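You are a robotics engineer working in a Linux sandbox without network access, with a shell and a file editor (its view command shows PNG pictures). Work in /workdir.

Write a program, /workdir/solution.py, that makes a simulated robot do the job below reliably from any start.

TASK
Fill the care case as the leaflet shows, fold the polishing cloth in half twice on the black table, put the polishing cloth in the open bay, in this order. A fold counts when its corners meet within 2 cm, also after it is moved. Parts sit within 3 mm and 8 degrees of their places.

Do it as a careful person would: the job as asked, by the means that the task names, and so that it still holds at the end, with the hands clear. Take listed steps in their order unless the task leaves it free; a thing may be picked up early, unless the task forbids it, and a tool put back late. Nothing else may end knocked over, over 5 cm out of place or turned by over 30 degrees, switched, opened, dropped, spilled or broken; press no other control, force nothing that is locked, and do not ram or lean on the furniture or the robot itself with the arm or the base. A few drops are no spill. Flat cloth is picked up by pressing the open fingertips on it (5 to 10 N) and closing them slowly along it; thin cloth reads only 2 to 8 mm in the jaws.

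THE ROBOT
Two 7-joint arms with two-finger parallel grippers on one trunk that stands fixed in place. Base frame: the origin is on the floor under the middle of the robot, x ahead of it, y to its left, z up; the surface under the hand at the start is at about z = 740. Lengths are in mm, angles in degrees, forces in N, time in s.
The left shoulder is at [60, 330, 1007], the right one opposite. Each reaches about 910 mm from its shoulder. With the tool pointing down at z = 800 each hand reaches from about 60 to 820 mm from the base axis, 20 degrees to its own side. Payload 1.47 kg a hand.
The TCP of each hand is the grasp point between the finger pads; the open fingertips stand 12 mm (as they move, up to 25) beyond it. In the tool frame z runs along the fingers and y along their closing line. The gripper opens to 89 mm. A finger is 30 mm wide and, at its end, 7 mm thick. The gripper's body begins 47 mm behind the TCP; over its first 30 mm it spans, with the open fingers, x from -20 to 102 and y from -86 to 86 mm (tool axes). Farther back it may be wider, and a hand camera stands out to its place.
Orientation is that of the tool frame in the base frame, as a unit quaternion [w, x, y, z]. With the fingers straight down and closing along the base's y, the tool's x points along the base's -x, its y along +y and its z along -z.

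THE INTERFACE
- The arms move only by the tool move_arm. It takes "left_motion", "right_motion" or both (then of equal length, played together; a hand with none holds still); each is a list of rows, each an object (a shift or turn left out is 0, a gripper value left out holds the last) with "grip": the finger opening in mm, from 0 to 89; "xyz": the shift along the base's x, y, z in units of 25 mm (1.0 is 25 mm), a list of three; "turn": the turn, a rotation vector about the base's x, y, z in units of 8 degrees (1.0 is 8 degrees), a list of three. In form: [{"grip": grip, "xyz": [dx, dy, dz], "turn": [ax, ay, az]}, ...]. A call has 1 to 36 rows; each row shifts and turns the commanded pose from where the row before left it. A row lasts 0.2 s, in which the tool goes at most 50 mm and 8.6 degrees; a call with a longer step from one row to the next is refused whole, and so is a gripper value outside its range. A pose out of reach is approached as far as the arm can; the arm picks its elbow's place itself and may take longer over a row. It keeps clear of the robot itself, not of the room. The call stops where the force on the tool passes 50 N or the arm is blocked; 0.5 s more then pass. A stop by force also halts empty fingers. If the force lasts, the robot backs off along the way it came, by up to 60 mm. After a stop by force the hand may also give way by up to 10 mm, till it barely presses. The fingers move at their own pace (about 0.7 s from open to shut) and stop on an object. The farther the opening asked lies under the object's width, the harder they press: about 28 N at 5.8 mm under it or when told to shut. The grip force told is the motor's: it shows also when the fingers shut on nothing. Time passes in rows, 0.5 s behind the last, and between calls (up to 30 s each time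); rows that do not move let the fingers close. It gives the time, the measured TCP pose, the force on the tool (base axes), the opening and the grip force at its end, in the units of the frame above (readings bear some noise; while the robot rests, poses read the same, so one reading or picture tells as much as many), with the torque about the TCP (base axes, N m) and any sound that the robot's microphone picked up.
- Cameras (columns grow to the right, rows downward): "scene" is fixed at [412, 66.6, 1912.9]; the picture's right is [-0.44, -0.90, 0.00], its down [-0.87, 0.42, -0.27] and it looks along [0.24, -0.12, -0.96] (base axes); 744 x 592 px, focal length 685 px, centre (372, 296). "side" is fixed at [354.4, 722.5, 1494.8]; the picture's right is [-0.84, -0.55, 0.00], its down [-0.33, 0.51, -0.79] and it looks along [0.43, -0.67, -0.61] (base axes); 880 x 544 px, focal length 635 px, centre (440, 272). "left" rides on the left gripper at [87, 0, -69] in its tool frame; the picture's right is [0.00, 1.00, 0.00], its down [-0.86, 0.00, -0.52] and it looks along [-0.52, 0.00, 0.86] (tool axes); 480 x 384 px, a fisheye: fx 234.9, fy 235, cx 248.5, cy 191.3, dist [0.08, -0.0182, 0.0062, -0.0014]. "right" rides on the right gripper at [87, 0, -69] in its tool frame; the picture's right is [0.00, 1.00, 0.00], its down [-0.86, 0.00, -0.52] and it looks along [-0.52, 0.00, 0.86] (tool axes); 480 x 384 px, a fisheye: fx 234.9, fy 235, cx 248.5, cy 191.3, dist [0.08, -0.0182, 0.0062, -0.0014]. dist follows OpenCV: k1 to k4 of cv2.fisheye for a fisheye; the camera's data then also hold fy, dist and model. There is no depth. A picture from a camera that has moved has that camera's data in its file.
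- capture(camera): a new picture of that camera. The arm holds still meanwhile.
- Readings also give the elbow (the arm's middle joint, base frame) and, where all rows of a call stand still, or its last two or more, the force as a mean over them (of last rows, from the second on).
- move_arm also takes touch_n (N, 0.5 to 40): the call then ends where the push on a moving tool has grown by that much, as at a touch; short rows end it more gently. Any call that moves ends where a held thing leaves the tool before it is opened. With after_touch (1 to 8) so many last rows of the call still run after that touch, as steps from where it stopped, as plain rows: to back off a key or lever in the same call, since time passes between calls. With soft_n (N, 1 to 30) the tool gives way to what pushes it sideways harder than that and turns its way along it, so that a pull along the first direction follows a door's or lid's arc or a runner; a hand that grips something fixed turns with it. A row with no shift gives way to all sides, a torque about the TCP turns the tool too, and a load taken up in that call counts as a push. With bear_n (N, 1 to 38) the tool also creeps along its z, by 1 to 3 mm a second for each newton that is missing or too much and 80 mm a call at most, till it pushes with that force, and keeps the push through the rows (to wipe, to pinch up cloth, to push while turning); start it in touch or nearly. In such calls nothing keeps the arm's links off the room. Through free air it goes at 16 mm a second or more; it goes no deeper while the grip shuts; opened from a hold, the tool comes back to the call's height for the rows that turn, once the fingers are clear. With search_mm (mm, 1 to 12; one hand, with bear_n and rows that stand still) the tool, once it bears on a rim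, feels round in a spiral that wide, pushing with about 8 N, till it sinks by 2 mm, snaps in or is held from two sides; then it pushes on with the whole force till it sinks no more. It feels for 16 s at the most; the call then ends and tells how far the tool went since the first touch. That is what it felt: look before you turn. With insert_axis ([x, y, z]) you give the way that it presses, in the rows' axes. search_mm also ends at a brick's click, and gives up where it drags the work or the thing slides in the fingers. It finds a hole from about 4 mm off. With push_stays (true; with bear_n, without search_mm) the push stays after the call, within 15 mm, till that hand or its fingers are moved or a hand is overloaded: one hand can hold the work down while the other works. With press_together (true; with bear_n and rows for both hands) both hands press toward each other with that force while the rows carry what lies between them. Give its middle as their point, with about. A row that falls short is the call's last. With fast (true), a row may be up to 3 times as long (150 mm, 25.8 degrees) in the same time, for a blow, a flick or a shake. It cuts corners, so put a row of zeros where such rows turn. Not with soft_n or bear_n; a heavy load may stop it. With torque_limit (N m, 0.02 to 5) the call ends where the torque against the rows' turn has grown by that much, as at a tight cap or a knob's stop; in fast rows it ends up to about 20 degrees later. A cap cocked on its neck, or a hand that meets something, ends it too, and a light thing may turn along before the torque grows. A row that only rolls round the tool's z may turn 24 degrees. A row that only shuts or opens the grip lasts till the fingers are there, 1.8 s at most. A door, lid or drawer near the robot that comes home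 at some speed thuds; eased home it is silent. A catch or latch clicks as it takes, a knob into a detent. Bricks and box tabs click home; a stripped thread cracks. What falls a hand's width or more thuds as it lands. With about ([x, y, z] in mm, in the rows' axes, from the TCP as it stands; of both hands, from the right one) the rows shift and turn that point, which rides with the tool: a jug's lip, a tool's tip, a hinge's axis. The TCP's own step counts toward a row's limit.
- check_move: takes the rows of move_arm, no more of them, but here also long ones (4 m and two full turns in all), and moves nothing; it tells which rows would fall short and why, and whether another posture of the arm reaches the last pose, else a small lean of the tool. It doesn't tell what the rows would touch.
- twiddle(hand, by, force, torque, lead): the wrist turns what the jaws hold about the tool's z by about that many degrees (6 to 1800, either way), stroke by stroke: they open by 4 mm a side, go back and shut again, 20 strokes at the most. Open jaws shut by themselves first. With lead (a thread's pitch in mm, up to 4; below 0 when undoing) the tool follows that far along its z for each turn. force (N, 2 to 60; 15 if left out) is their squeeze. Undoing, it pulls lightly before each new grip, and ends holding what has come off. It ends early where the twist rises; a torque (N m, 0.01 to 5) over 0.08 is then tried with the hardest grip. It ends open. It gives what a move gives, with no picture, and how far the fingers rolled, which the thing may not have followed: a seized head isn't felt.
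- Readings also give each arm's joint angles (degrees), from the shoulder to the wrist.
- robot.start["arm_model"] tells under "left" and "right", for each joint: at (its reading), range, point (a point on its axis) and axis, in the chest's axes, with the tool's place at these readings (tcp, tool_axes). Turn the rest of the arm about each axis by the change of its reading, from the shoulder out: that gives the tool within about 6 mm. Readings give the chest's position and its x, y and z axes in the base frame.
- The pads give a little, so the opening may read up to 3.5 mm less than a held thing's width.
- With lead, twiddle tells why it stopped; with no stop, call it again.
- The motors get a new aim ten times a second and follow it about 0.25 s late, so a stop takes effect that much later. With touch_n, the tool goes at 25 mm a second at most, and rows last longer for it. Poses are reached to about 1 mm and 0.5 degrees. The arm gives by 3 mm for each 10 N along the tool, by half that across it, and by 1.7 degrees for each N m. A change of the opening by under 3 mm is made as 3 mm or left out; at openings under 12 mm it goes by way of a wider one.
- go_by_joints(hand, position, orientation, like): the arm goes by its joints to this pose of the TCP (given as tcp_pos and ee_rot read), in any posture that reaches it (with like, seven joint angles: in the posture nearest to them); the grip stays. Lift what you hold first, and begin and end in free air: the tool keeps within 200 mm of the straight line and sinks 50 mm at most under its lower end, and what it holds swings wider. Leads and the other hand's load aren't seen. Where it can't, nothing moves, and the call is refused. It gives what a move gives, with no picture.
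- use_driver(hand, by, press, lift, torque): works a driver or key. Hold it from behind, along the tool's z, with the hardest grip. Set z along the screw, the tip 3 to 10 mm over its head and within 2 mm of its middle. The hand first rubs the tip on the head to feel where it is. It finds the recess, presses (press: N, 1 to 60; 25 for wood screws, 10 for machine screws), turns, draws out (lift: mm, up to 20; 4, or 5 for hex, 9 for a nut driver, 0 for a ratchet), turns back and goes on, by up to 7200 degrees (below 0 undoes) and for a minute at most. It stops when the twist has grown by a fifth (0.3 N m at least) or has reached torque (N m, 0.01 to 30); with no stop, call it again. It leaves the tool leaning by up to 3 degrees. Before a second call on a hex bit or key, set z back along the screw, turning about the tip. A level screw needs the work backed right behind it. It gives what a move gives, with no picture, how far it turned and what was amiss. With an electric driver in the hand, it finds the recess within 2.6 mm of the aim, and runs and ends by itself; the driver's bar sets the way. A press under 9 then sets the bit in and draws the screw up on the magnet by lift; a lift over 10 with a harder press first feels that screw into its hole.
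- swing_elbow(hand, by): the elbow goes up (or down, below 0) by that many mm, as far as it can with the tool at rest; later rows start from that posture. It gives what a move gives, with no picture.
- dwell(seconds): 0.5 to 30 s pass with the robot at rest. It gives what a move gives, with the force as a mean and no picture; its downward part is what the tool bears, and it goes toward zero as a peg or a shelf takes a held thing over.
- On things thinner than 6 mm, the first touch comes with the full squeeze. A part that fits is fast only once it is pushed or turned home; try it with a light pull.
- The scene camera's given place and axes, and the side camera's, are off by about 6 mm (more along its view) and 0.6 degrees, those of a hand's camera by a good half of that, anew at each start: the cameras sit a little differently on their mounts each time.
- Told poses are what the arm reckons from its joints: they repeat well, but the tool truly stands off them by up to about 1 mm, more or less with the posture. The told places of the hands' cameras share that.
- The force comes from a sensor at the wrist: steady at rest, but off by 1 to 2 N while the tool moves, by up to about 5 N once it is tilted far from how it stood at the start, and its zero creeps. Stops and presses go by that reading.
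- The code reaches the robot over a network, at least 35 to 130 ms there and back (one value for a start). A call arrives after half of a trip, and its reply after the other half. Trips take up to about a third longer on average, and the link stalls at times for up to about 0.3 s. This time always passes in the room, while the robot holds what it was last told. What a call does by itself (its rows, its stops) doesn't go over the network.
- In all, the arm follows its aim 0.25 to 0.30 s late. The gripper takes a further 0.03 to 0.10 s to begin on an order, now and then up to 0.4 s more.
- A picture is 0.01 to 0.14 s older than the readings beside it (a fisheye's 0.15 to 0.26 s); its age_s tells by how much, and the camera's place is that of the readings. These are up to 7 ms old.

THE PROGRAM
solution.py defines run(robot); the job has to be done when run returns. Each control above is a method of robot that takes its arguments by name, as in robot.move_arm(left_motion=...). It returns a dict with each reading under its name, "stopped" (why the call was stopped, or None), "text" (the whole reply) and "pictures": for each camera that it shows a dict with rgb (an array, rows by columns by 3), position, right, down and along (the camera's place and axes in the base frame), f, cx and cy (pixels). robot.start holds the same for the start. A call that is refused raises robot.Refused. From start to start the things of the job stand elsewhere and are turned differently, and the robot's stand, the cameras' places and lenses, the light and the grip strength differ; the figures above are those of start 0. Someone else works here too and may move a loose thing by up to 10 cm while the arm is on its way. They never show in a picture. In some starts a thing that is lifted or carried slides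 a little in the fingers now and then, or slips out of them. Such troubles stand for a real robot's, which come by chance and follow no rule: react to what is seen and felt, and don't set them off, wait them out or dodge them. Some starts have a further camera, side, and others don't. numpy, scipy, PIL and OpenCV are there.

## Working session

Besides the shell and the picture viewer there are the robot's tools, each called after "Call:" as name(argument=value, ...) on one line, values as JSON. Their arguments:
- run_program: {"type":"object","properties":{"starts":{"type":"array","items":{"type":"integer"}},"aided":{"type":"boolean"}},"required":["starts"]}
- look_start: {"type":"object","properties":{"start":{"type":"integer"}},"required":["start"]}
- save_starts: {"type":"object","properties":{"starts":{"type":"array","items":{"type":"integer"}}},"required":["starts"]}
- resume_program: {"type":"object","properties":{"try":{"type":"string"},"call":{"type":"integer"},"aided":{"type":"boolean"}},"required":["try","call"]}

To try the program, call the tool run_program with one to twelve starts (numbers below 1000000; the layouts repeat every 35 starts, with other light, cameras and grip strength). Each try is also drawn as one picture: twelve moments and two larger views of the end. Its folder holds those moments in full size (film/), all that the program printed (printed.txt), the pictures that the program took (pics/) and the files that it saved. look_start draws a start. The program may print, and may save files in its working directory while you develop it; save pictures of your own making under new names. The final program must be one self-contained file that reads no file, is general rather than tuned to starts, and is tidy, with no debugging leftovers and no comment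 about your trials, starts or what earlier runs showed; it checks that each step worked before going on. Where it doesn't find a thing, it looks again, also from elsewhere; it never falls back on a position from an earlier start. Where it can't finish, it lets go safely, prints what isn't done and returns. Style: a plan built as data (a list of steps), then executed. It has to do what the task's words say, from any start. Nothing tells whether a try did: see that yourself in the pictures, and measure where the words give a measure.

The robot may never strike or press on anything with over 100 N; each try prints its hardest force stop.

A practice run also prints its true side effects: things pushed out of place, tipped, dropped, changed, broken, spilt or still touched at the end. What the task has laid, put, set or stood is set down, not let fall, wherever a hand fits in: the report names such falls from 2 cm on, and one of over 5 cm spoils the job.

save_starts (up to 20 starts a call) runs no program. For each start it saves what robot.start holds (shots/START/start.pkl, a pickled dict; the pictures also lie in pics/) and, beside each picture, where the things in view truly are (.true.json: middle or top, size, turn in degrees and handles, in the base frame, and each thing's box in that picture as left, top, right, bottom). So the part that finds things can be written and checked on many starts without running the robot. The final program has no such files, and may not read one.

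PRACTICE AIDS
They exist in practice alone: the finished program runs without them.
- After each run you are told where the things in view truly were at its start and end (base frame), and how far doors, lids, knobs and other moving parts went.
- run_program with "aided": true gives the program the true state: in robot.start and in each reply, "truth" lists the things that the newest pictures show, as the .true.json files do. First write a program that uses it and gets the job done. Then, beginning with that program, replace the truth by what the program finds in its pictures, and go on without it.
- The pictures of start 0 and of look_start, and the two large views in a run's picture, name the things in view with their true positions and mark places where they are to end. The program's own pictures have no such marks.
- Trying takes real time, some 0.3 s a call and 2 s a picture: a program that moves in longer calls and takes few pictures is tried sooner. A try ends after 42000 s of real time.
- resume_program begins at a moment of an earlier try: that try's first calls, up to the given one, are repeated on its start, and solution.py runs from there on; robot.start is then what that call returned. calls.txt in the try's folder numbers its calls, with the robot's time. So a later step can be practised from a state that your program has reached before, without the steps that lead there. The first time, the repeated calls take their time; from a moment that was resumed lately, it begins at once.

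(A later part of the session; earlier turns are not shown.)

View /workdir/view/a.png

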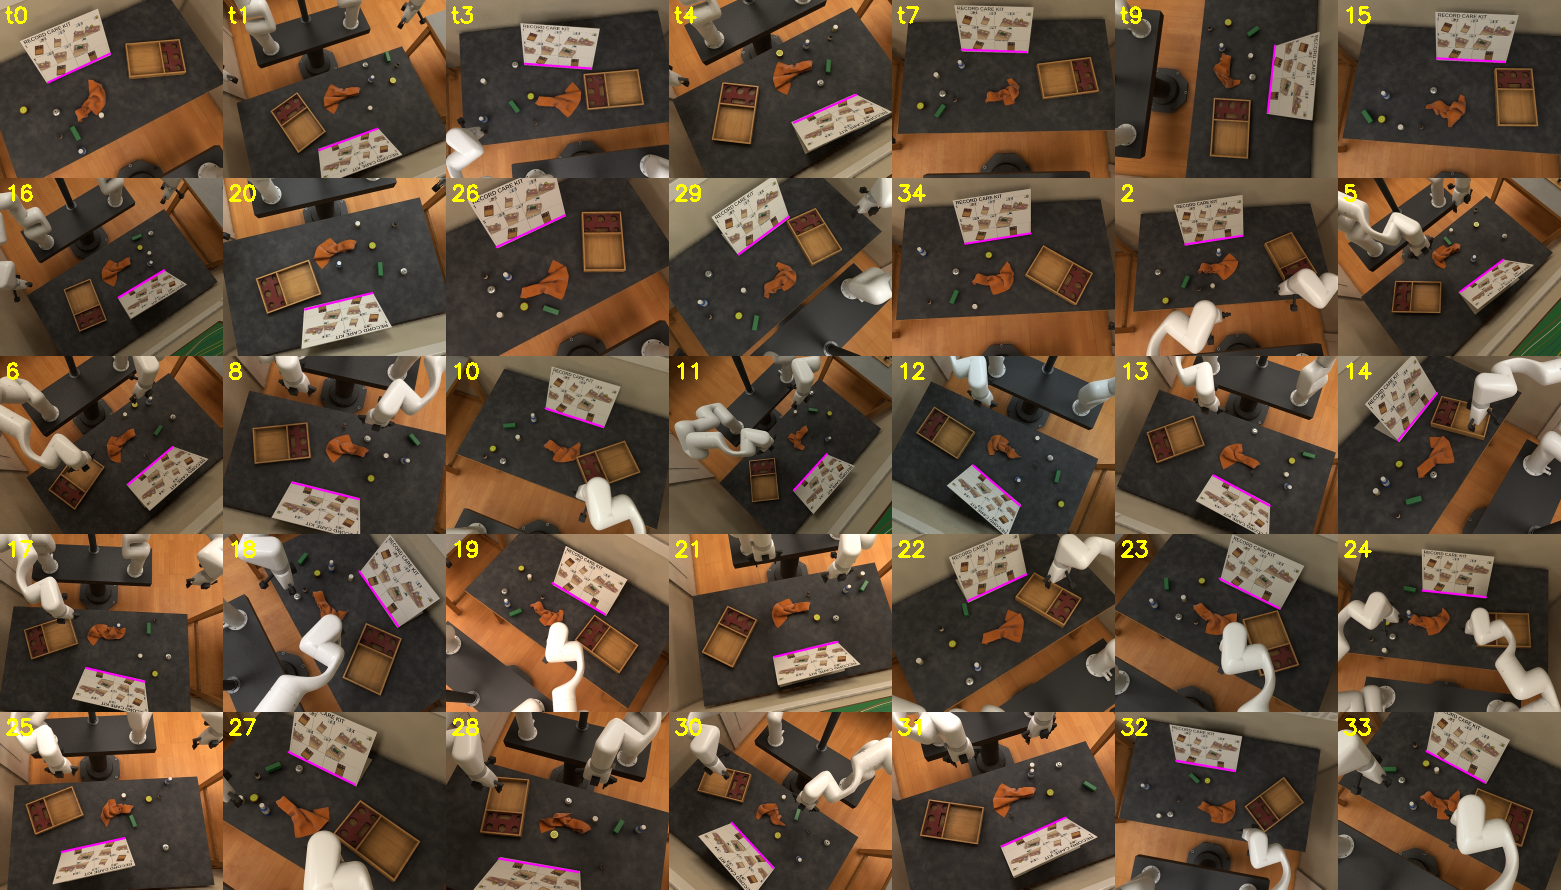

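```bash
cd /workdir; wc -l src/*.py exp/*.py; cat src/a_base.py src/b_body.py
```

```text
   194 src/a_base.py
   249 src/b_body.py
   285 src/c_sight.py
   314 src/c_sight2.py
   125 src/d_bench.py
   376 src/e_parts.py
   384 src/f_cloth.py
    66 src/g_plan.py
   115 exp/cl.py
    71 exp/cl2.py
    63 exp/cl3.py
    38 exp/cl4.py
    56 exp/cl5.py
    55 exp/cl6.py
    33 exp/e1.py
    63 exp/e2.py
     9 exp/e3.py
    11 exp/e4.py
   109 exp/e5.py
     5 exp/e6.py
    12 exp/e7.py
    28 exp/e8.py
    40 exp/e9.py
    70 exp/lib.py
   235 exp/old_sight2.py
    22 exp/p1.py
  1256 exp/sol015.py
  4284 total
"""Fill the record care case, fold the polishing cloth twice and lay it in the open bay.

Lengths are in mm, angles in degrees, forces in N; places are in the robot's base frame.
"""
import copy
import itertools
from dataclasses import dataclass, field, replace
from functools import cached_property, partial

import cv2
import numpy as np
from scipy import ndimage
from scipy.optimize import least_squares
from scipy.spatial import KDTree
from scipy.spatial.transform import Rotation

HANDS = ("left", "right")
OTHER = {"left": "right", "right": "left"}
SIDE = {"left": 1.0, "right": -1.0}
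OPEN = 89.0


class Trouble(Exception):
    """A step did not work; the message says what was seen or felt."""


# ---------------------------------------------------------------- geometry

def norm(v):
    return float(np.linalg.norm(v))


def unit(v):
    return np.asarray(v, float) / max(norm(v), 1e-9)


def heading(degrees):
    return np.array([np.cos(np.radians(degrees)), np.sin(np.radians(degrees))])


def bearing(v):
    return float(np.degrees(np.arctan2(v[1], v[0])))


def wrap(degrees, period=360.0):
    return (degrees + period / 2) % period - period / 2


def across(v):
    return np.array([-v[1], v[0]])


def at(xy, z):
    """Points of the plane, raised to the height z."""
    xy = np.asarray(xy, float)[..., :2]
    return np.concatenate([xy, np.broadcast_to(z, xy.shape[:-1])[..., None]], -1)


def tip_length(gap):
    """How far the fingertips stand beyond the TCP; they swing on a 55 mm link."""
    return -30.0 + float(np.sqrt(55.0 ** 2 - (gap / 2 - 9.0) ** 2))


@dataclass(frozen=True)
class Pose:
    """A TCP place, the bearing of the tool's camera side, and the lean of the fingers.

    The lean is a level vector: the way the fingers point, as long as their angle to the plumb line.
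    """
    pos: np.ndarray
    yaw: float
    lean: np.ndarray = field(default_factory=lambda: np.zeros(2))

    @property
    def rot(self):
        upright = Rotation.from_euler("xz", [180.0, self.yaw], degrees=True)
        return Rotation.from_rotvec([self.lean[1], -self.lean[0], 0.0], degrees=True) * upright

    @property
    def axes(self):
        return self.rot.as_matrix()

    @classmethod
    def of(cls, pos, rot, yaw_near):
        finger = rot.apply([0.0, 0.0, 1.0])
        lean = unit(finger[:2]) * np.degrees(np.arccos(np.clip(-finger[2], -1, 1)))
        upright = Rotation.from_rotvec([-lean[1], lean[0], 0.0], degrees=True) * rot
        yaw = yaw_near + wrap(bearing(upright.apply([1.0, 0.0, 0.0])) - yaw_near)
        return cls(np.array(pos, float), yaw, lean)

    @classmethod
    def by_tip(cls, tip, yaw, lean=(0.0, 0.0), gap=0.0):
        """The pose that puts the middle of the fingertips at tip."""
        pose = cls(np.asarray(tip, float), yaw, np.asarray(lean, float))
        return pose.shifted(-tip_length(gap) * pose.axes[:, 2])

    def tip(self, gap=0.0):
        return self.pos + tip_length(gap) * self.axes[:, 2]

    def shifted(self, by):
        return replace(self, pos=self.pos + by)

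    def raised(self, by):
        return self.shifted([0.0, 0.0, by])

    def at_height(self, z):
        return replace(self, pos=at(self.pos, z))

    def toward(self, other, share):
        return Pose(self.pos + share * (other.pos - self.pos), self.yaw + share * (other.yaw - self.yaw),
                    self.lean + share * (other.lean - self.lean))


class View:
    """One picture with its camera."""

    def __init__(self, picture):
        self.rgb = np.asarray(picture["rgb"])
        self.pos = np.array(picture["position"], float)
        axes = np.array([picture[k] for k in ("right", "down", "along")], float).T
        self.axes = Rotation.from_matrix(axes).as_matrix()
        self.focal = np.array([picture["f"], picture.get("fy", picture["f"])], float)
        self.centre = np.array([picture["cx"], picture["cy"]], float)
        self.dist = np.array(picture["dist"], float) if picture.get("model") == "fisheye" else None

    def remounted(self, fix):
        """The same picture with its camera shifted (mm) and turned (degrees) about its own axes."""
        view = copy.copy(self)
        view.pos = self.pos + self.axes @ fix[:3]
        view.axes = self.axes @ Rotation.from_rotvec(fix[3:], degrees=True).as_matrix()
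        return view

    def _bend(self, angle):
        return angle * np.polyval([*self.dist[::-1], 1.0], angle ** 2)

    def project(self, points):
        local = (np.asarray(points, float) - self.pos) @ self.axes
        if self.dist is None:
            return self.centre + self.focal * local[..., :2] / np.maximum(local[..., 2:], 1e-3)
        off = np.maximum(np.linalg.norm(local[..., :2], axis=-1, keepdims=True), 1e-9)
        angle = np.minimum(np.arctan2(off, local[..., 2:]), 1.5)
        return self.centre + self.focal * local[..., :2] / off * self._bend(angle)

    def open_at(self, pixels):
        """Whether pixels lie in the picture; in a hand's picture, above or between the open fingers."""
        size = np.array(self.rgb.shape[1::-1])
        inside = ((pixels > 4.0) & (pixels < size - 5.0)).all(-1)
        if self.dist is None:
            return inside
        aside, down = np.moveaxis((pixels - self.centre) / self.focal, -1, 0)
        return inside & (down < np.where(np.abs(aside) < 0.28, 0.55, 0.16)) & (np.hypot(aside, down) < 1.17)

    def shows(self, points):
        return self.open_at(self.project(points))

    def rays(self, pixels):
        flat = (np.asarray(pixels, float) - self.centre) / self.focal
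        off = np.maximum(np.linalg.norm(flat, axis=-1, keepdims=True), 1e-9)
        if self.dist is None:
            angle = np.arctan(off)
        else:
            angles = np.linspace(0.0, 1.5, 1000)
            angle = np.interp(off, self._bend(angles), angles)
        return np.concatenate([flat / off * np.sin(angle), np.cos(angle)], -1) @ self.axes.T

    def on_level(self, pixels, z):
        rays = self.rays(pixels)
        return self.pos + rays * (z - self.pos[2]) / np.minimum(rays[..., 2:], -1e-3)

    def sample(self, points, image=None):
        """The picture's values at a grid of points in the room; zero outside the picture."""
        pixels = self.project(points).astype(np.float32)
        return cv2.remap(self.rgb if image is None else image, pixels[..., 0], pixels[..., 1], cv2.INTER_LINEAR)


class Grid:
    """A level raster as seen from above, with x upward and y to the left."""

    def __init__(self, centre, half, cell):
        self.cell = cell
        self.corner = np.asarray(centre, float)[:2] + half
        self.shape = tuple(int(n) for n in np.broadcast_to(half, 2) * 2 / cell)
        self.xy = self.place(np.stack(np.indices(self.shape)[::-1], -1))

    def place(self, pixels):
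        return self.corner - np.asarray(pixels, float)[..., ::-1] * self.cell

    def pixel(self, xy):
        return ((self.corner - np.asarray(xy, float)[..., :2]) / self.cell)[..., ::-1]

    def read(self, image, xy, outside=0.0):
        pixels = self.pixel(xy)
        return ndimage.map_coordinates(np.asarray(image, np.float32), np.atleast_2d(pixels).T[::-1], order=1,
                                       cval=outside).T.reshape(pixels.shape[:-1])


# ---------------------------------------------------------------- the robot

ROW_TIME = 0.2
MOST_ROWS = 36
WRIST_BACK, WRIST_OUT = 247.0, 76.0
ARM_FOLDED, ARM_SPAN = 220.0, 634.0
ROLL_RANGE = 150.0
CAMERA_AT = np.array([87.0, 0.0, -69.0])
USUAL_POSTURE = [10.0, -10.0, -10.0, 125.0, 0.0, 65.0, 0.0]


def hand_boxes(gap):
    """The gripper, its camera and the wrist as boxes in the tool frame: lower and upper corners."""
    tip, inner, link = tip_length(gap), gap / 2, 53.0 + 0.4 * gap
    jaw = [[(-15, inner, tip - 8), (15, inner + 7, tip)],
           [(-15, inner, tip - 42), (15, inner + 13, tip - 8)],
           [(-14, inner, -42), (14, (inner + 21 + link) / 2, tip - 42)],
           [(-14, inner, -75), (14, link, -42)]]
    mirrored = [[(a[0], -b[1], a[2]), (b[0], -a[1], b[2])] for a, b in jaw]
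    return np.array(jaw + mirrored + [[(-24, -50, -70), (24, 50, -45)], [(-36, -50, -150), (36, 50, -70)],
                                      [(-56, -17, -125), (-32, 17, -78)], [(70, -16, -102), (111, 16, -62)],
                                      [(36, -10, -135), (90, 10, -85)], [(-46, -46, -300), (46, 46, -150)]], float)


def hand_points(pose, gap):
    """Points all over the hand at this pose."""
    boxes = hand_boxes(gap)
    shares = np.array(list(itertools.product([0.0, 0.5, 1.0], repeat=3)))
    return pose.pos + (boxes[:, :1] + shares * (boxes[:, 1:] - boxes[:, :1])).reshape(-1, 3) @ pose.axes.T


def hand_clearance(pose, gap, points):
    """How near the hand at this pose comes to any of these points."""
    local = (points - pose.pos) @ pose.axes
    local = local[np.abs(local[:, :2]).max(1) < 150.0]
    boxes = hand_boxes(gap)[:, :, None]
    beyond = np.maximum(boxes[:, 0] - local, local - boxes[:, 1])
    return float((np.linalg.norm(np.maximum(beyond, 0.0), axis=-1) + np.minimum(beyond.max(-1), 0.0)).min(initial=40.0))


class Body:
    """Both arms and the cameras. It keeps track of the commanded poses, as rows are relative."""

    def __init__(self, robot):
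        self.robot = robot
        self.now = robot.start
        chest = np.array(self.now["chest position"])
        self.shoulder = {h: chest + robot.start["arm_model"][h]["point"][0] for h in HANDS}
        self.mount = {h: np.zeros(6) for h in HANDS}
        self.aim = {}
        for hand in HANDS:
            roll = SIDE[hand] * self.now[hand + "_joint angles"][6]
            self.aim[hand] = self.measured(hand, self.outward(hand, self.now[hand + "_tcp_pos"]) + roll)

    def measured(self, hand, yaw_near=None):
        w, x, y, z = self.now[hand + "_ee_rot"]
        yaw_near = self.aim[hand].yaw if yaw_near is None else yaw_near
        return Pose.of(self.now[hand + "_tcp_pos"], Rotation.from_quat([x, y, z, w]), yaw_near)

    def gap(self, hand):
        return self.now[hand + "_finger_gap"]

    @property
    def slipped(self):
        return "left the tool" in (self.now["stopped"] or "")

    def force(self, hand):
        return np.array(self.now[hand + "_force"])

    def outward(self, hand, xy):
        """The bearing from the shoulder to a place; the wrist rolls about equally far to both sides of it."""
        return bearing(np.asarray(xy)[:2] - self.shoulder[hand][:2])

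    def stretch(self, hand, pose):
        """How far the wrist is from the shoulder at this pose."""
        finger = pose.axes[:, 2]
        span = pose.pos - WRIST_BACK * finger - self.shoulder[hand]
        along = span @ finger
        return float(np.hypot(along, norm(span - along * finger) - WRIST_OUT))

    def spans(self, hand, pose, spare=0.0):
        return ARM_FOLDED + spare <= self.stretch(hand, pose) <= ARM_SPAN - spare

    def reaches(self, hand, pose):
        """Whether the arm gets there without a joint at its end and without its wrist bending over backward."""
        out = self.outward(hand, pose.pos)
        most_lean = max(12.0, (norm((pose.pos - self.shoulder[hand])[:2]) - 480.0) / 5.0)
        wrist = pose.pos - WRIST_BACK * pose.axes[:, 2]
        return (abs(pose.yaw - out) <= ROLL_RANGE and pose.lean @ heading(out) <= most_lean
                and SIDE[hand] * wrist[1] > -240.0 and self.spans(hand, pose))

    def _least_lean(self, hand, pose_at):
        poses = (pose_at(lean) for lean in sorted(range(-30, 50), key=abs))
        return next((pose for pose in poses if self.spans(hand, pose, 4.0)), None) or pose_at(40.0)

    def reaching(self, hand, tip, yaw, gap=0.0, lean=(0.0, 0.0)):
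        """The pose that brings the fingertips to a place, leaning outward or inward no more than it must."""
        out = heading(self.outward(hand, tip))
        return self._least_lean(hand, lambda more: Pose.by_tip(tip, yaw, lean + more * out, gap))

    def lifted(self, hand, pose, by):
        """The pose with its fingertips higher, leaning further only where the arm is too short for that."""
        if self.spans(hand, pose.raised(by)):
            return pose.raised(by)
        return self.reaching(hand, pose.tip() + [0.0, 0.0, by], pose.yaw, lean=pose.lean)

    def apart(self, poses, gap=40.0):
        """Whether both hands and forearms have room at these poses."""
        wrists = {h: (p.pos - WRIST_BACK * p.axes[:, 2])[:2] for h, p in poses.items()}
        for hand in HANDS:
            forearm = np.linspace(self.shoulder[hand][:2], wrists[hand] - WRIST_OUT * heading(
                self.outward(hand, wrists[hand])), 30)
            if np.linalg.norm(forearm - wrists[OTHER[hand]], axis=1).min() < 172.0:
                return False
        return hand_clearance(poses["left"], gap, hand_points(poses["right"], gap)) > 8.0

    def look(self, camera):
        view = View(self.robot.capture(camera=camera)["pictures"][camera])
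        return view.remounted(self.mount[camera]) if camera in HANDS else view

    def send(self, rows, **options):
        self.now = self.robot.move_arm(**{hand + "_motion": r for hand, r in rows.items()}, **options)
        return self.now["stopped"]

    def set_grip(self, hands, openings, **options):
        """Work the fingers through a list of openings, one to a row, while the arms stand."""
        hands = [hands] if isinstance(hands, str) else hands
        return self.send({h: [{"grip": float(g)} for g in np.atleast_1d(openings)] for h in hands}, **options)

    def _spaced(self, paths, speed):
        """Cut paths of equally many poses into rows, with a soft start and a soft end."""
        turn_rate = max(speed, 240.0) / 240.0 * 7.8
        legs = [max(max(norm(b.pos - a.pos) / (speed * ROW_TIME), 1e-3,
                        np.hypot(b.yaw - a.yaw, norm(b.lean - a.lean)) / turn_rate)
                    for a, b in pairs) for pairs in zip(*(itertools.pairwise(p) for p in paths.values()))]
        marks = np.concatenate([[0.0], np.cumsum(legs)])
        soft_in, soft_out = ([0.5], [0.5, 0.15]) if speed > 80.0 else ([], [])
        steps = soft_in + [1.0] * max(int(np.ceil(marks[-1] - sum(soft_in + soft_out))), int(speed <= 80.0)) + soft_out
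        places = np.interp(np.cumsum(steps) / sum(steps) * marks[-1], marks, np.arange(len(marks)))
        whole = np.minimum(places.astype(int), len(legs) - 1)
        return {hand: [path[0]] + [path[i].toward(path[i + 1], place - i) for i, place in zip(whole, places)]
                for hand, path in paths.items()}

    def move(self, paths, speed=240.0, grip=None, rest=0, **options):
        """Take one or both hands through their poses. Returns whether a touch ended the move."""
        paths = {h: [self.aim[h]] + (p if isinstance(p, list) else [p]) for h, p in paths.items()}
        poses = {h: p[1:] + [p[-1]] * rest for h, p in self._spaced(paths, speed).items()}
        count = len(next(iter(poses.values())))
        return any(self._play({h: p[first:first + MOST_ROWS] for h, p in poses.items()}, [grip] * MOST_ROWS,
                              **options, **({"fast": True} if speed > 240.0 else {}))
                   for first in range(0, count, MOST_ROWS))

    def press(self, poses, grips, force):
        """Play one pose and one opening to a row while the fingertips bear on what is under them."""
        self._play({h: [self.aim[h]] * 4 + [q.shifted(self.aim[h].pos - p[0].pos) for q in p] for h, p in poses.items()},
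                   [grips[0]] * 4 + list(grips), bear_n=force)

    def _play(self, poses, grips, **options):
        stopped = self.send({h: [self._row(a, b, g) for a, b, g in zip([self.aim[h]] + p, p, grips)]
                             for h, p in poses.items()}, **options)
        touched = "as was asked" in (stopped or "")
        short = "out of reach" in self.now["text"] and max(self._off(h, p[-1]) for h, p in poses.items()) > 6.0
        for hand, path in poses.items():
            begin, end = self.aim[hand], path[-1]
            actual = self.measured(hand, min(path, key=lambda pose: self._off(hand, pose)).yaw)
            if touched:
                line = unit(end.pos - begin.pos)
                self.aim[hand] = begin.shifted((actual.pos - begin.pos) @ line * line)
            elif stopped or short:
                self.aim[hand] = actual
            elif "bear_n" in options:
                finger = end.axes[:, 2]
                self.aim[hand] = end.shifted(((actual.pos - end.pos) @ finger + 0.3 * options["bear_n"]) * finger)
            else:
                free = norm(self.force(hand)) < 3.0
                self.aim[hand] = actual if free and self._off(hand, end) > 3.5 else end
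        if short or (stopped and not touched):
            raise Trouble(stopped or "an arm fell short of its aim")
        return touched

    def _off(self, hand, pose):
        actual = self.measured(hand)
        return max(norm(actual.pos - pose.pos), 2.0 * np.degrees((actual.rot * pose.rot.inv()).magnitude()))

    @staticmethod
    def _row(a, b, grip):
        row = {"xyz": ((b.pos - a.pos) / 25.0).tolist(),
               "turn": ((b.rot * a.rot.inv()).as_rotvec(degrees=True) / 8.0).tolist()}
        return row if grip is None else {**row, "grip": float(grip)}

    def feel_in(self, hand, width, force):
        """Feel round for the hole under what the hand holds, and push it down into it."""
        self.send({hand: [{}] * 3}, bear_n=force, search_mm=width, insert_axis=[0.0, 0.0, -1.0])
        self.aim[hand] = self.measured(hand)

    def trim(self, hand, pose, within=0.6):
        """Take out what is left between the measured pose and the wanted one."""
        for _ in range(2):
            if self._off(hand, pose) < within:
                break
            self.send({hand: [self._row(self.measured(hand), pose, None), {}]})
        self.aim[hand] = pose

    def rise(self, hands, height):
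        """Lift the fingertips straight up to a height, where they are below it."""
        lifts = {h: height - self.aim[h].tip()[2] for h in hands}
        if max(lifts.values()) > 1.0:
            self.move({h: self.lifted(h, self.aim[h], max(by, 0.0)) for h, by in lifts.items()})

    def park(self, hands=HANDS):
        """Take the hands out to the sides, where they hide nothing, with the arms in their usual posture."""
        rests = {h: Pose(np.array([330.0, SIDE[h] * 570.0, 980.0]), SIDE[h] * 30.0) for h in hands}
        away = {h: p for h, p in rests.items() if self._off(h, p) > 5.0}
        if away:
            self.rise(away, 900.0)
            self.move(away)
        for hand in hands:
            joints = self.now[hand + "_joint angles"]
            if joints[5] < 10.0 or abs(joints[2]) > 40.0 or abs(joints[4]) > 25.0:
                self.unwind(hand, rests[hand])

    def unwind(self, hand, pose):
        """Go to a pose by the joints, into the usual posture."""
        x, y, z, w = pose.rot.as_quat()
        try:
            self.now = self.robot.go_by_joints(hand=hand, position=pose.pos.tolist(), orientation=[w, x, y, z],
                                               like=USUAL_POSTURE)
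        except self.robot.Refused:
            return
        self.aim[hand] = self.measured(hand, pose.yaw)

    def viewpoint(self, hand, target, distance, yaw=None):
        """A pose from which the hand's camera has the target midway between the fingertips and the picture's top."""
        out = self.outward(hand, target)
        sight = np.array([-np.sin(np.radians(15.0)), 0.0, np.cos(np.radians(15.0))])
        yaw, plumb = (out, 15.0) if yaw is None else (yaw, 0.0)

        def pose_at(lean):
            pose = Pose(np.asarray(target, float), yaw, (plumb + lean) * heading(out))
            return pose.shifted(-pose.axes @ (distance * sight + CAMERA_AT))

        return self._least_lean(hand, pose_at)

    def look_from(self, hand, pose):
        self.rise([hand], min(pose.tip()[2], 880.0))
        self.move({hand: pose}, grip=OPEN, rest=int(self._off(hand, pose) > 5.0))
        return self.look(hand)
```

```bash
cd /workdir; cat src/c_sight2.py
```

```text
# ---------------------------------------------------------------- seeing the parts

@dataclass(frozen=True)
class Paint:
    """Tones are logarithms against the table's: of brightness, of red over green and of green over blue."""
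    sideways: tuple
    upward: tuple
    spread: tuple

    def density(self, tones, facing_up):
        """How likely these tones are on a face that looks up (1), sideways (0) or any way (None)."""
        low, high = np.array(self.sideways), np.array(self.upward)
        middle = low + (high - low) * (0.5 if facing_up is None else facing_up)
        spread = np.hypot(self.spread, (high - low) * (0.4 if facing_up is None else 0.0)).astype(np.float32)
        off = (tones - middle.astype(np.float32)) / spread
        return (1.0 + (off * off).sum(-1) / 6.0) ** -4.5 / (14.0 * spread.prod())


WHITE = Paint((0.55, 0.04, 0.11), (1.33, -0.01, 0.03), (0.28, 0.04, 0.06))
STEEL = Paint((0.25, 0.01, 0.05), (0.95, 0.0, 0.03), (0.4, 0.035, 0.06))
BLACK = Paint((-1.05, 0.08, 0.16), (0.0, 0.0, 0.0), (0.3, 0.08, 0.1))
BLUE = Paint((-0.35, -0.4, -0.5), (0.12, -0.41, -0.54), (0.3, 0.12, 0.12))
BROWN = Paint((-0.95, 0.5, 0.4), (-0.58, 0.49, 0.44), (0.33, 0.14, 0.15))
BRASS = Paint((-0.73, 0.33, 0.85), (0.89, 0.18, 0.71), (0.3, 0.1, 0.27))
LIME = Paint((0.7, -0.09, 1.1), (1.3, -0.11, 0.95), (0.2, 0.04, 0.3))
AMBER = Paint((0.2, 0.2, 1.15), (0.9, 0.17, 1.3), (0.3, 0.06, 0.4))
GREEN = Paint((0.0, -0.72, 0.56), (0.85, -0.52, 0.34), (0.3, 0.17, 0.13))
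LEAST_LIKENESS = 0.3


@dataclass(frozen=True)
class Placement:
    """Where a part's middle is and how it is turned; its own z points to its top."""
    pos: np.ndarray
    rot: Rotation

    @property
    def up(self):
        return self.rot.apply([0.0, 0.0, 1.0])

    @property
    def tilt(self):
        return float(np.degrees(np.arccos(np.clip(self.up[2], -1.0, 1.0))))

    def to_room(self, local):
        return self.pos + local @ self.rot.as_matrix().T

    def nudged(self, by):
        return Placement(self.pos + by[:3], Rotation.from_rotvec(by[3:], degrees=True) * self.rot)


@dataclass(frozen=True)
class Part:
    """A part as a stack of painted bands (from and to a height, from and to a half width), with its pocket."""
    name: str
    pocket: tuple
    bands: tuple
    grip_height: float
    long: float = 0.0

    @property
    def height(self):
        return max(band[1] for band in self.bands)

    @property
    def paints(self):
        return {band[4] for band in self.bands} - {BLACK}

    @cached_property
    def half(self):
        radius = max(band[2] for band in self.bands)
        return np.array([self.long or radius, radius])

    def ring(self, height, radius, count=24):
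        ways = heading(np.arange(count) * 360.0 / count).T
        if self.long:
            ways = ways / np.abs(ways).max(1, keepdims=True)
        return at(ways * (self.half + radius - self.half[1]), height - self.height / 2)

    @cached_property
    def hulls(self):
        return np.array([np.concatenate([self.ring(z0, r0), self.ring(z1, r1)]) for z0, z1, r0, r1, _ in self.bands])

    @cached_property
    def skin(self):
        return np.concatenate([self.ring(z0 + share * (z1 - z0), r0 + share * (r1 - r0), 32) for z0, z1, r0, r1, _ in self.bands
                               for share in np.linspace(0.0, 1.0, 2 + int((z1 - z0) / 10.0))])

    def resting(self, xy, level, yaw=0.0, tilt=0.0):
        """The part on a level support: upright, on its side or upside down."""
        rot = Rotation.from_euler("xz", [tilt, yaw], degrees=True)
        return Placement(at(xy, level - rot.apply(self.skin)[:, 2].min()), rot)

    def seated(self, case):
        return self.resting(case.to_room(self.pocket), FLOOR_Z, case.yaw)


# In the order of the leaflet, each with its pocket's place in the case.
PARTS = [
    Part("wash bottle", (-70.0, 130.0), ((0, 22, 17, 17, BLUE), (22, 65, 17, 17, WHITE), (65, 68, 17, 17, BLUE),
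                                         (68, 78, 17, 11, BLUE), (78, 97.9, 11, 11, WHITE),
                                         (97.9, 98, 11, 11, WHITE)), 44.0),
    Part("drops vial", (-79.8, 66.2), ((0, 14, 11, 11, BROWN), (14, 38, 11, 11, WHITE), (38, 42, 11, 11, BROWN),
                                       (42, 48, 11, 8, BROWN), (48, 59.9, 9, 9, BLACK),
                                       (59.9, 60, 9, 9, BLACK)), 26.0),
    Part("bubble level", (0.0, 130.0), ((0, 31.8, 21, 21, BRASS), (31.8, 31.9, 20.5, 20.5, BRASS),
                                        (31.9, 32, 17, 17, LIME)), 19.0),
    Part("singles adapter", (70.0, 130.0), ((0, 22, 19, 19, STEEL), (22, 27, 19, 11, STEEL), (27, 37.8, 11, 11, STEEL),
                                            (37.8, 37.9, 10.5, 10.5, STEEL), (37.9, 38, 3.5, 3.5, BLACK)), 28.0),
    Part("putty pot", (78.0, 66.2), ((0, 6, 14, 14, WHITE), (6, 24, 14, 14, AMBER), (24, 39.9, 14, 14, WHITE),
                                     (39.9, 40, 14, 14, WHITE)), 27.0),
    Part("groove brush", (0.0, 66.2), ((0, 10, 12, 12, BLACK), (10, 37.9, 13, 13, GREEN),
                                       (37.9, 38, 12, 12, GREEN)), 26.0, long=40.0)]


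class Sight:
    """A picture in tones."""

    def __init__(self, view):
        self.view = view
        self.colours = cv2.GaussianBlur(tinted(view), (0, 0), 0.6) + 0.05
        red, green, blue = cv2.split(np.log(self.colours))
        self.tones = cv2.merge([green, red - green, green - blue])


def commonness(tones, sample):
    """How common each of these tones is among those of a sample."""
    steps = np.array([0.14, 0.045, 0.07], np.float32)
    cells, some = (np.clip(t / steps + [20.0, 24.0, 14.0], 0.0, 39.0) for t in (tones, sample))
    counts = np.bincount(np.round(some).astype(int) @ [1600, 40, 1], minlength=40 ** 3).reshape(40, 40, 40)
    counts = ndimage.gaussian_filter(counts.astype(np.float32), 0.8, truncate=3.0)
    return ndimage.map_coordinates(counts, np.moveaxis(cells, -1, 0), order=1) / max(len(sample), 1) / steps.prod() + 0.1


def against_table(tones, sample):
    """Tones and a sample of their surroundings, both measured from the table's tone in that sample."""
    table = sample[(np.abs(sample - [0.0, 0.0, 0.02]) < [0.8, 0.12, 0.16]).all(-1)]
    base = np.median(table, 0) if len(table) > 0.1 * len(sample) + 10 else np.zeros(3, np.float32)
    return tones - base, sample - base


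def evidence(part, upright, tones, sample):
    """For each band of a part and each tone: how much that tone speaks for the band and against the surroundings."""
    tones, sample = against_table(tones, sample)
    usual = commonness(tones, sample)
    ratios = [paint.density(tones, float(r0 > r1 or z1 - z0 < 1.0) if upright else None) / usual
              for z0, z1, r0, r1, paint in part.bands]
    return np.array([np.log((0.7 if band[4] is BLACK else 0.2) + np.minimum(ratio, 20.0))
                     for band, ratio in zip(part.bands, ratios)], np.float32)


class Window:
    """The piece of a picture about a part, enlarged to so many mm to the pixel."""

    def __init__(self, sight, part, placement, play, cell):
        self.part, self.view, self.cell = part, sight.view, cell
        self.zoom = norm(placement.pos - self.view.pos) / self.view.focal[0] / cell
        radius = np.hypot(part.half[0], part.height / 2)
        self.side = side = int(2.0 * (radius + play + 6.0) / cell)
        middle = self.view.project(placement.pos)
        self.corner = middle - side / 2 / self.zoom
        pixels = (self.corner + np.stack(np.indices((side, side))[::-1], -1) / self.zoom).astype(np.float32)
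        ring = middle + heading(np.arange(0.0, 360.0, 3.0)).T * np.linspace(
            radius + 4.0, radius + 34.0, 12)[:, None, None] / cell / self.zoom
        tones, around, colours = (cv2.remap(image, where.astype(np.float32), None, cv2.INTER_LINEAR).reshape(-1, 3)
                                  for image, where in ((sight.tones, pixels), (sight.tones, ring), (sight.colours, pixels)))
        self.shown = self.view.open_at(pixels).ravel()
        self.shades = np.sqrt(colours)
        self.evidence = evidence(part, placement.tilt < 20.0, tones, around[self.view.open_at(ring).ravel()]) * self.shown

    def draw(self, placement):
        """For each pixel the number of the band that covers it, from 1 on."""
        part = self.part
        pixels = (self.view.project(placement.to_room(part.hulls)) - self.corner) * self.zoom
        eye = (self.view.pos - placement.pos) @ placement.up + part.height / 2
        drawn = np.zeros((self.side, self.side), np.uint8)
        for i in np.argsort([-max(band[0] - eye, eye - band[1]) for band in part.bands]):
            cv2.fillConvexPoly(drawn, cv2.convexHull((pixels[i] * 16).astype(np.int32)), int(i) + 1, shift=4)
        return drawn

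    def weigh(self, placement):
        """For each pixel that the part covers, its band and its evidence."""
        drawn = self.draw(placement).ravel()
        covered = np.flatnonzero(drawn)
        return drawn[covered] - 1, self.evidence[drawn[covered] - 1, covered]

    def score(self, placement):
        """The evidence for the part at this placement, over all of its area."""
        return float(self.weigh(placement)[1].sum()) * self.cell ** 2

    def slide(self, placement):
        """The best score that a level shift within the window gives, and the shifted placement."""
        drawn = self.draw(placement)
        left, top, width, height = cv2.boundingRect(drawn)
        shape = drawn[top:top + height, left:left + width]
        scores = sum(cv2.matchTemplate(layer.reshape(drawn.shape), (shape == i + 1).astype(np.float32), cv2.TM_CCORR)
                     for i, layer in enumerate(self.evidence))
        _, best, _, corner = cv2.minMaxLoc(scores)
        pixel = self.view.project(placement.pos) + np.subtract(corner, [left, top]) / self.zoom
        return best * self.cell ** 2, replace(placement, pos=self.view.on_level(pixel, placement.pos[2]))

    def likeness(self, placement):
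        """From 0 to 1: how much of each paint that can stand out does so."""
        bands, values = self.weigh(placement)
        patches = [values[np.array([band[4] is paint for band in self.part.bands])[bands]] for paint in self.part.paints]
        weights = np.array([len(patch) for patch in patches]) ** 0.5
        shares = [np.clip(patch / 2.0, 0.0, 1.0).sum() / max(len(patch), 1) for patch in patches]
        return float(np.exp(np.log(np.maximum(shares, 0.02)) @ weights / weights.sum())) if weights.any() else 0.0

    def contrast(self, placement):
        """How much of the picture's variation the part's bands and a halo around them account for."""
        drawn = self.draw(placement)
        covered = np.flatnonzero(cv2.dilate(drawn, disc(4.0 / self.cell)))
        bands, shades = drawn.ravel()[covered], self.shades[covered]
        sizes = np.maximum(np.bincount(bands), 1)
        within = (shades ** 2).sum() - sum((np.bincount(bands, shade) ** 2 / sizes).sum() for shade in shades.T)
        return -within / max(len(covered), 1)


@dataclass(frozen=True)
class Find:
    score: float
    likeness: float
    placement: Placement


def climb(score, placement, freedoms, steps):
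    """Shift and turn a placement along these freedoms, in ever smaller steps, while its score rises."""
    best = score(placement)
    for step in steps:
        for _ in range(6):
            before = best
            for nudge in np.diag([1.0, 1.0, 1.0, 1.5, 1.5, 1.5])[list(freedoms)] * step:
                for tried in (placement.nudged(nudge), placement.nudged(-nudge)):
                    value = score(tried)
                    if value > best:
                        best, placement = value, tried
                        break
            if best == before:
                break
    return best, placement


def level_freedoms(part, placement):
    return (0, 1, 5) if part.long or 20.0 < placement.tilt < 160.0 else (0, 1)


def settle(sight, part, guess):
    """Fit a part near a guess, at the height and tilt of that guess."""
    window = Window(sight, part, guess, 4.0, 1.3)
    score, placement = climb(window.score, guess, level_freedoms(part, guess), (3.0, 1.2))
    return Find(score, window.likeness(placement), placement)


def sharpen(sight, part, placement):
    """Fit the edges of a part that has been found to within a millimetre or two."""
    window = Window(sight, part, placement, 3.0, 0.4)
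    return climb(window.contrast, placement, level_freedoms(part, placement), (0.8, 0.4, 0.2))[1]


def likely_spots(sight, room, part, tilt, grid):
    """The places of a grid at which a picture shows the part's paints, the likeliest first."""
    middles = at(grid.xy, part.resting([0.0, 0.0], TABLE_Z, 0.0, tilt).pos[2])
    tones, shown = sight.view.sample(middles, sight.tones), sight.view.shows(middles)
    hints = np.maximum(evidence(part, tilt == 0.0, tones, tones[shown]), 0.0) * shown
    spread = (part.half.sum() + part.height / 4) / 4.0 / grid.cell
    layers = [hints[[band[4] is paint for band in part.bands]].max(0) for paint in part.paints]
    hints = sum(np.sqrt(np.maximum(cv2.GaussianBlur(layer, (0, 0), spread) - cv2.GaussianBlur(layer, (0, 0), 2.5 * spread), 0.0))
                for layer in layers)
    hints *= 0.2 + cv2.GaussianBlur((np.abs(tones) < [0.8, 0.12, 0.16]).all(-1).astype(np.float32), (0, 0), 30.0 / grid.cell)
    peaks = (hints == ndimage.maximum_filter(hints, 7)) & (hints > 0.05) & shown & (room.inside(grid.xy) > 0.0)
    spots = middles[peaks][np.argsort(-hints[peaks])]
    return spots[room.off_leaflet(np.linspace(spots, sight.view.pos, 60)).min(0, initial=99.0) > 0.0][:10, :2]


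def find_near(sight, room, part, tilt, xy, play=14.0):
    """The best fit of a part that rests about this place at this tilt."""
    yaws = range(0, 360, 20) if tilt == 90.0 else range(0, 180, 15) if part.long else [0.0]
    guesses = [part.resting(xy, room.support(xy, part), yaw, tilt) for yaw in yaws]
    window = Window(sight, part, guesses[0], play + part.long / 2, 1.8)
    return settle(sight, part, max(map(window.slide, guesses), key=lambda slid: slid[0])[1])


def spot_parts(sight, room, tilts, known, grid):
    """Each part that a picture shows on a grid, at one of its tilts; of two that claim one spot, the likelier gets it."""
    claims = [(Find(np.inf, 1.0, placement), part) for part, placement in known.items()]
    claims += [(find_near(sight, room, part, tilt, xy), part) for part, own in tilts.items() for tilt in own
               for xy in likely_spots(sight, room, part, tilt, grid)]
    found, taken = {}, []
    for find, part in sorted(claims, key=lambda claim: -claim[0].score * claim[0].likeness):
        shape = cv2.convexHull(sight.view.project(find.placement.to_room(part.skin)).astype(np.float32))
        free = all(cv2.intersectConvexConvex(shape, other)[0] < 0.4 * min(area(shape), area(other)) for other in taken)
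        if find.likeness > LEAST_LIKENESS and part not in found and free:
            found[part] = find
            taken.append(shape)
    return {part: find for part, find in found.items() if part not in known}


def triangulate(sights, part, placement):
    """Fit a part whose height and tilt are not known in several pictures."""
    ray = np.append(unit(sights[0].view.pos - placement.pos), np.zeros(3))
    windows = [Window(sight, part, placement.nudged(20.0 * ray), 45.0, 1.2) for sight in sights]

    def score(tried):
        return np.mean([window.score(tried) for window in windows])

    start = max((placement.nudged(rise * ray) for rise in range(-24, 72, 4)), key=score)
    best, placement = climb(score, start, range(6), (6.0, 3.0, 1.5, 0.7))
    if not part.long:
        turn = Rotation.from_euler("xz", [placement.tilt, bearing(placement.up) + 90.0], degrees=True)
        placement = Placement(placement.pos, turn)
    return Find(best, min(window.likeness(placement) for window in windows), placement)
```

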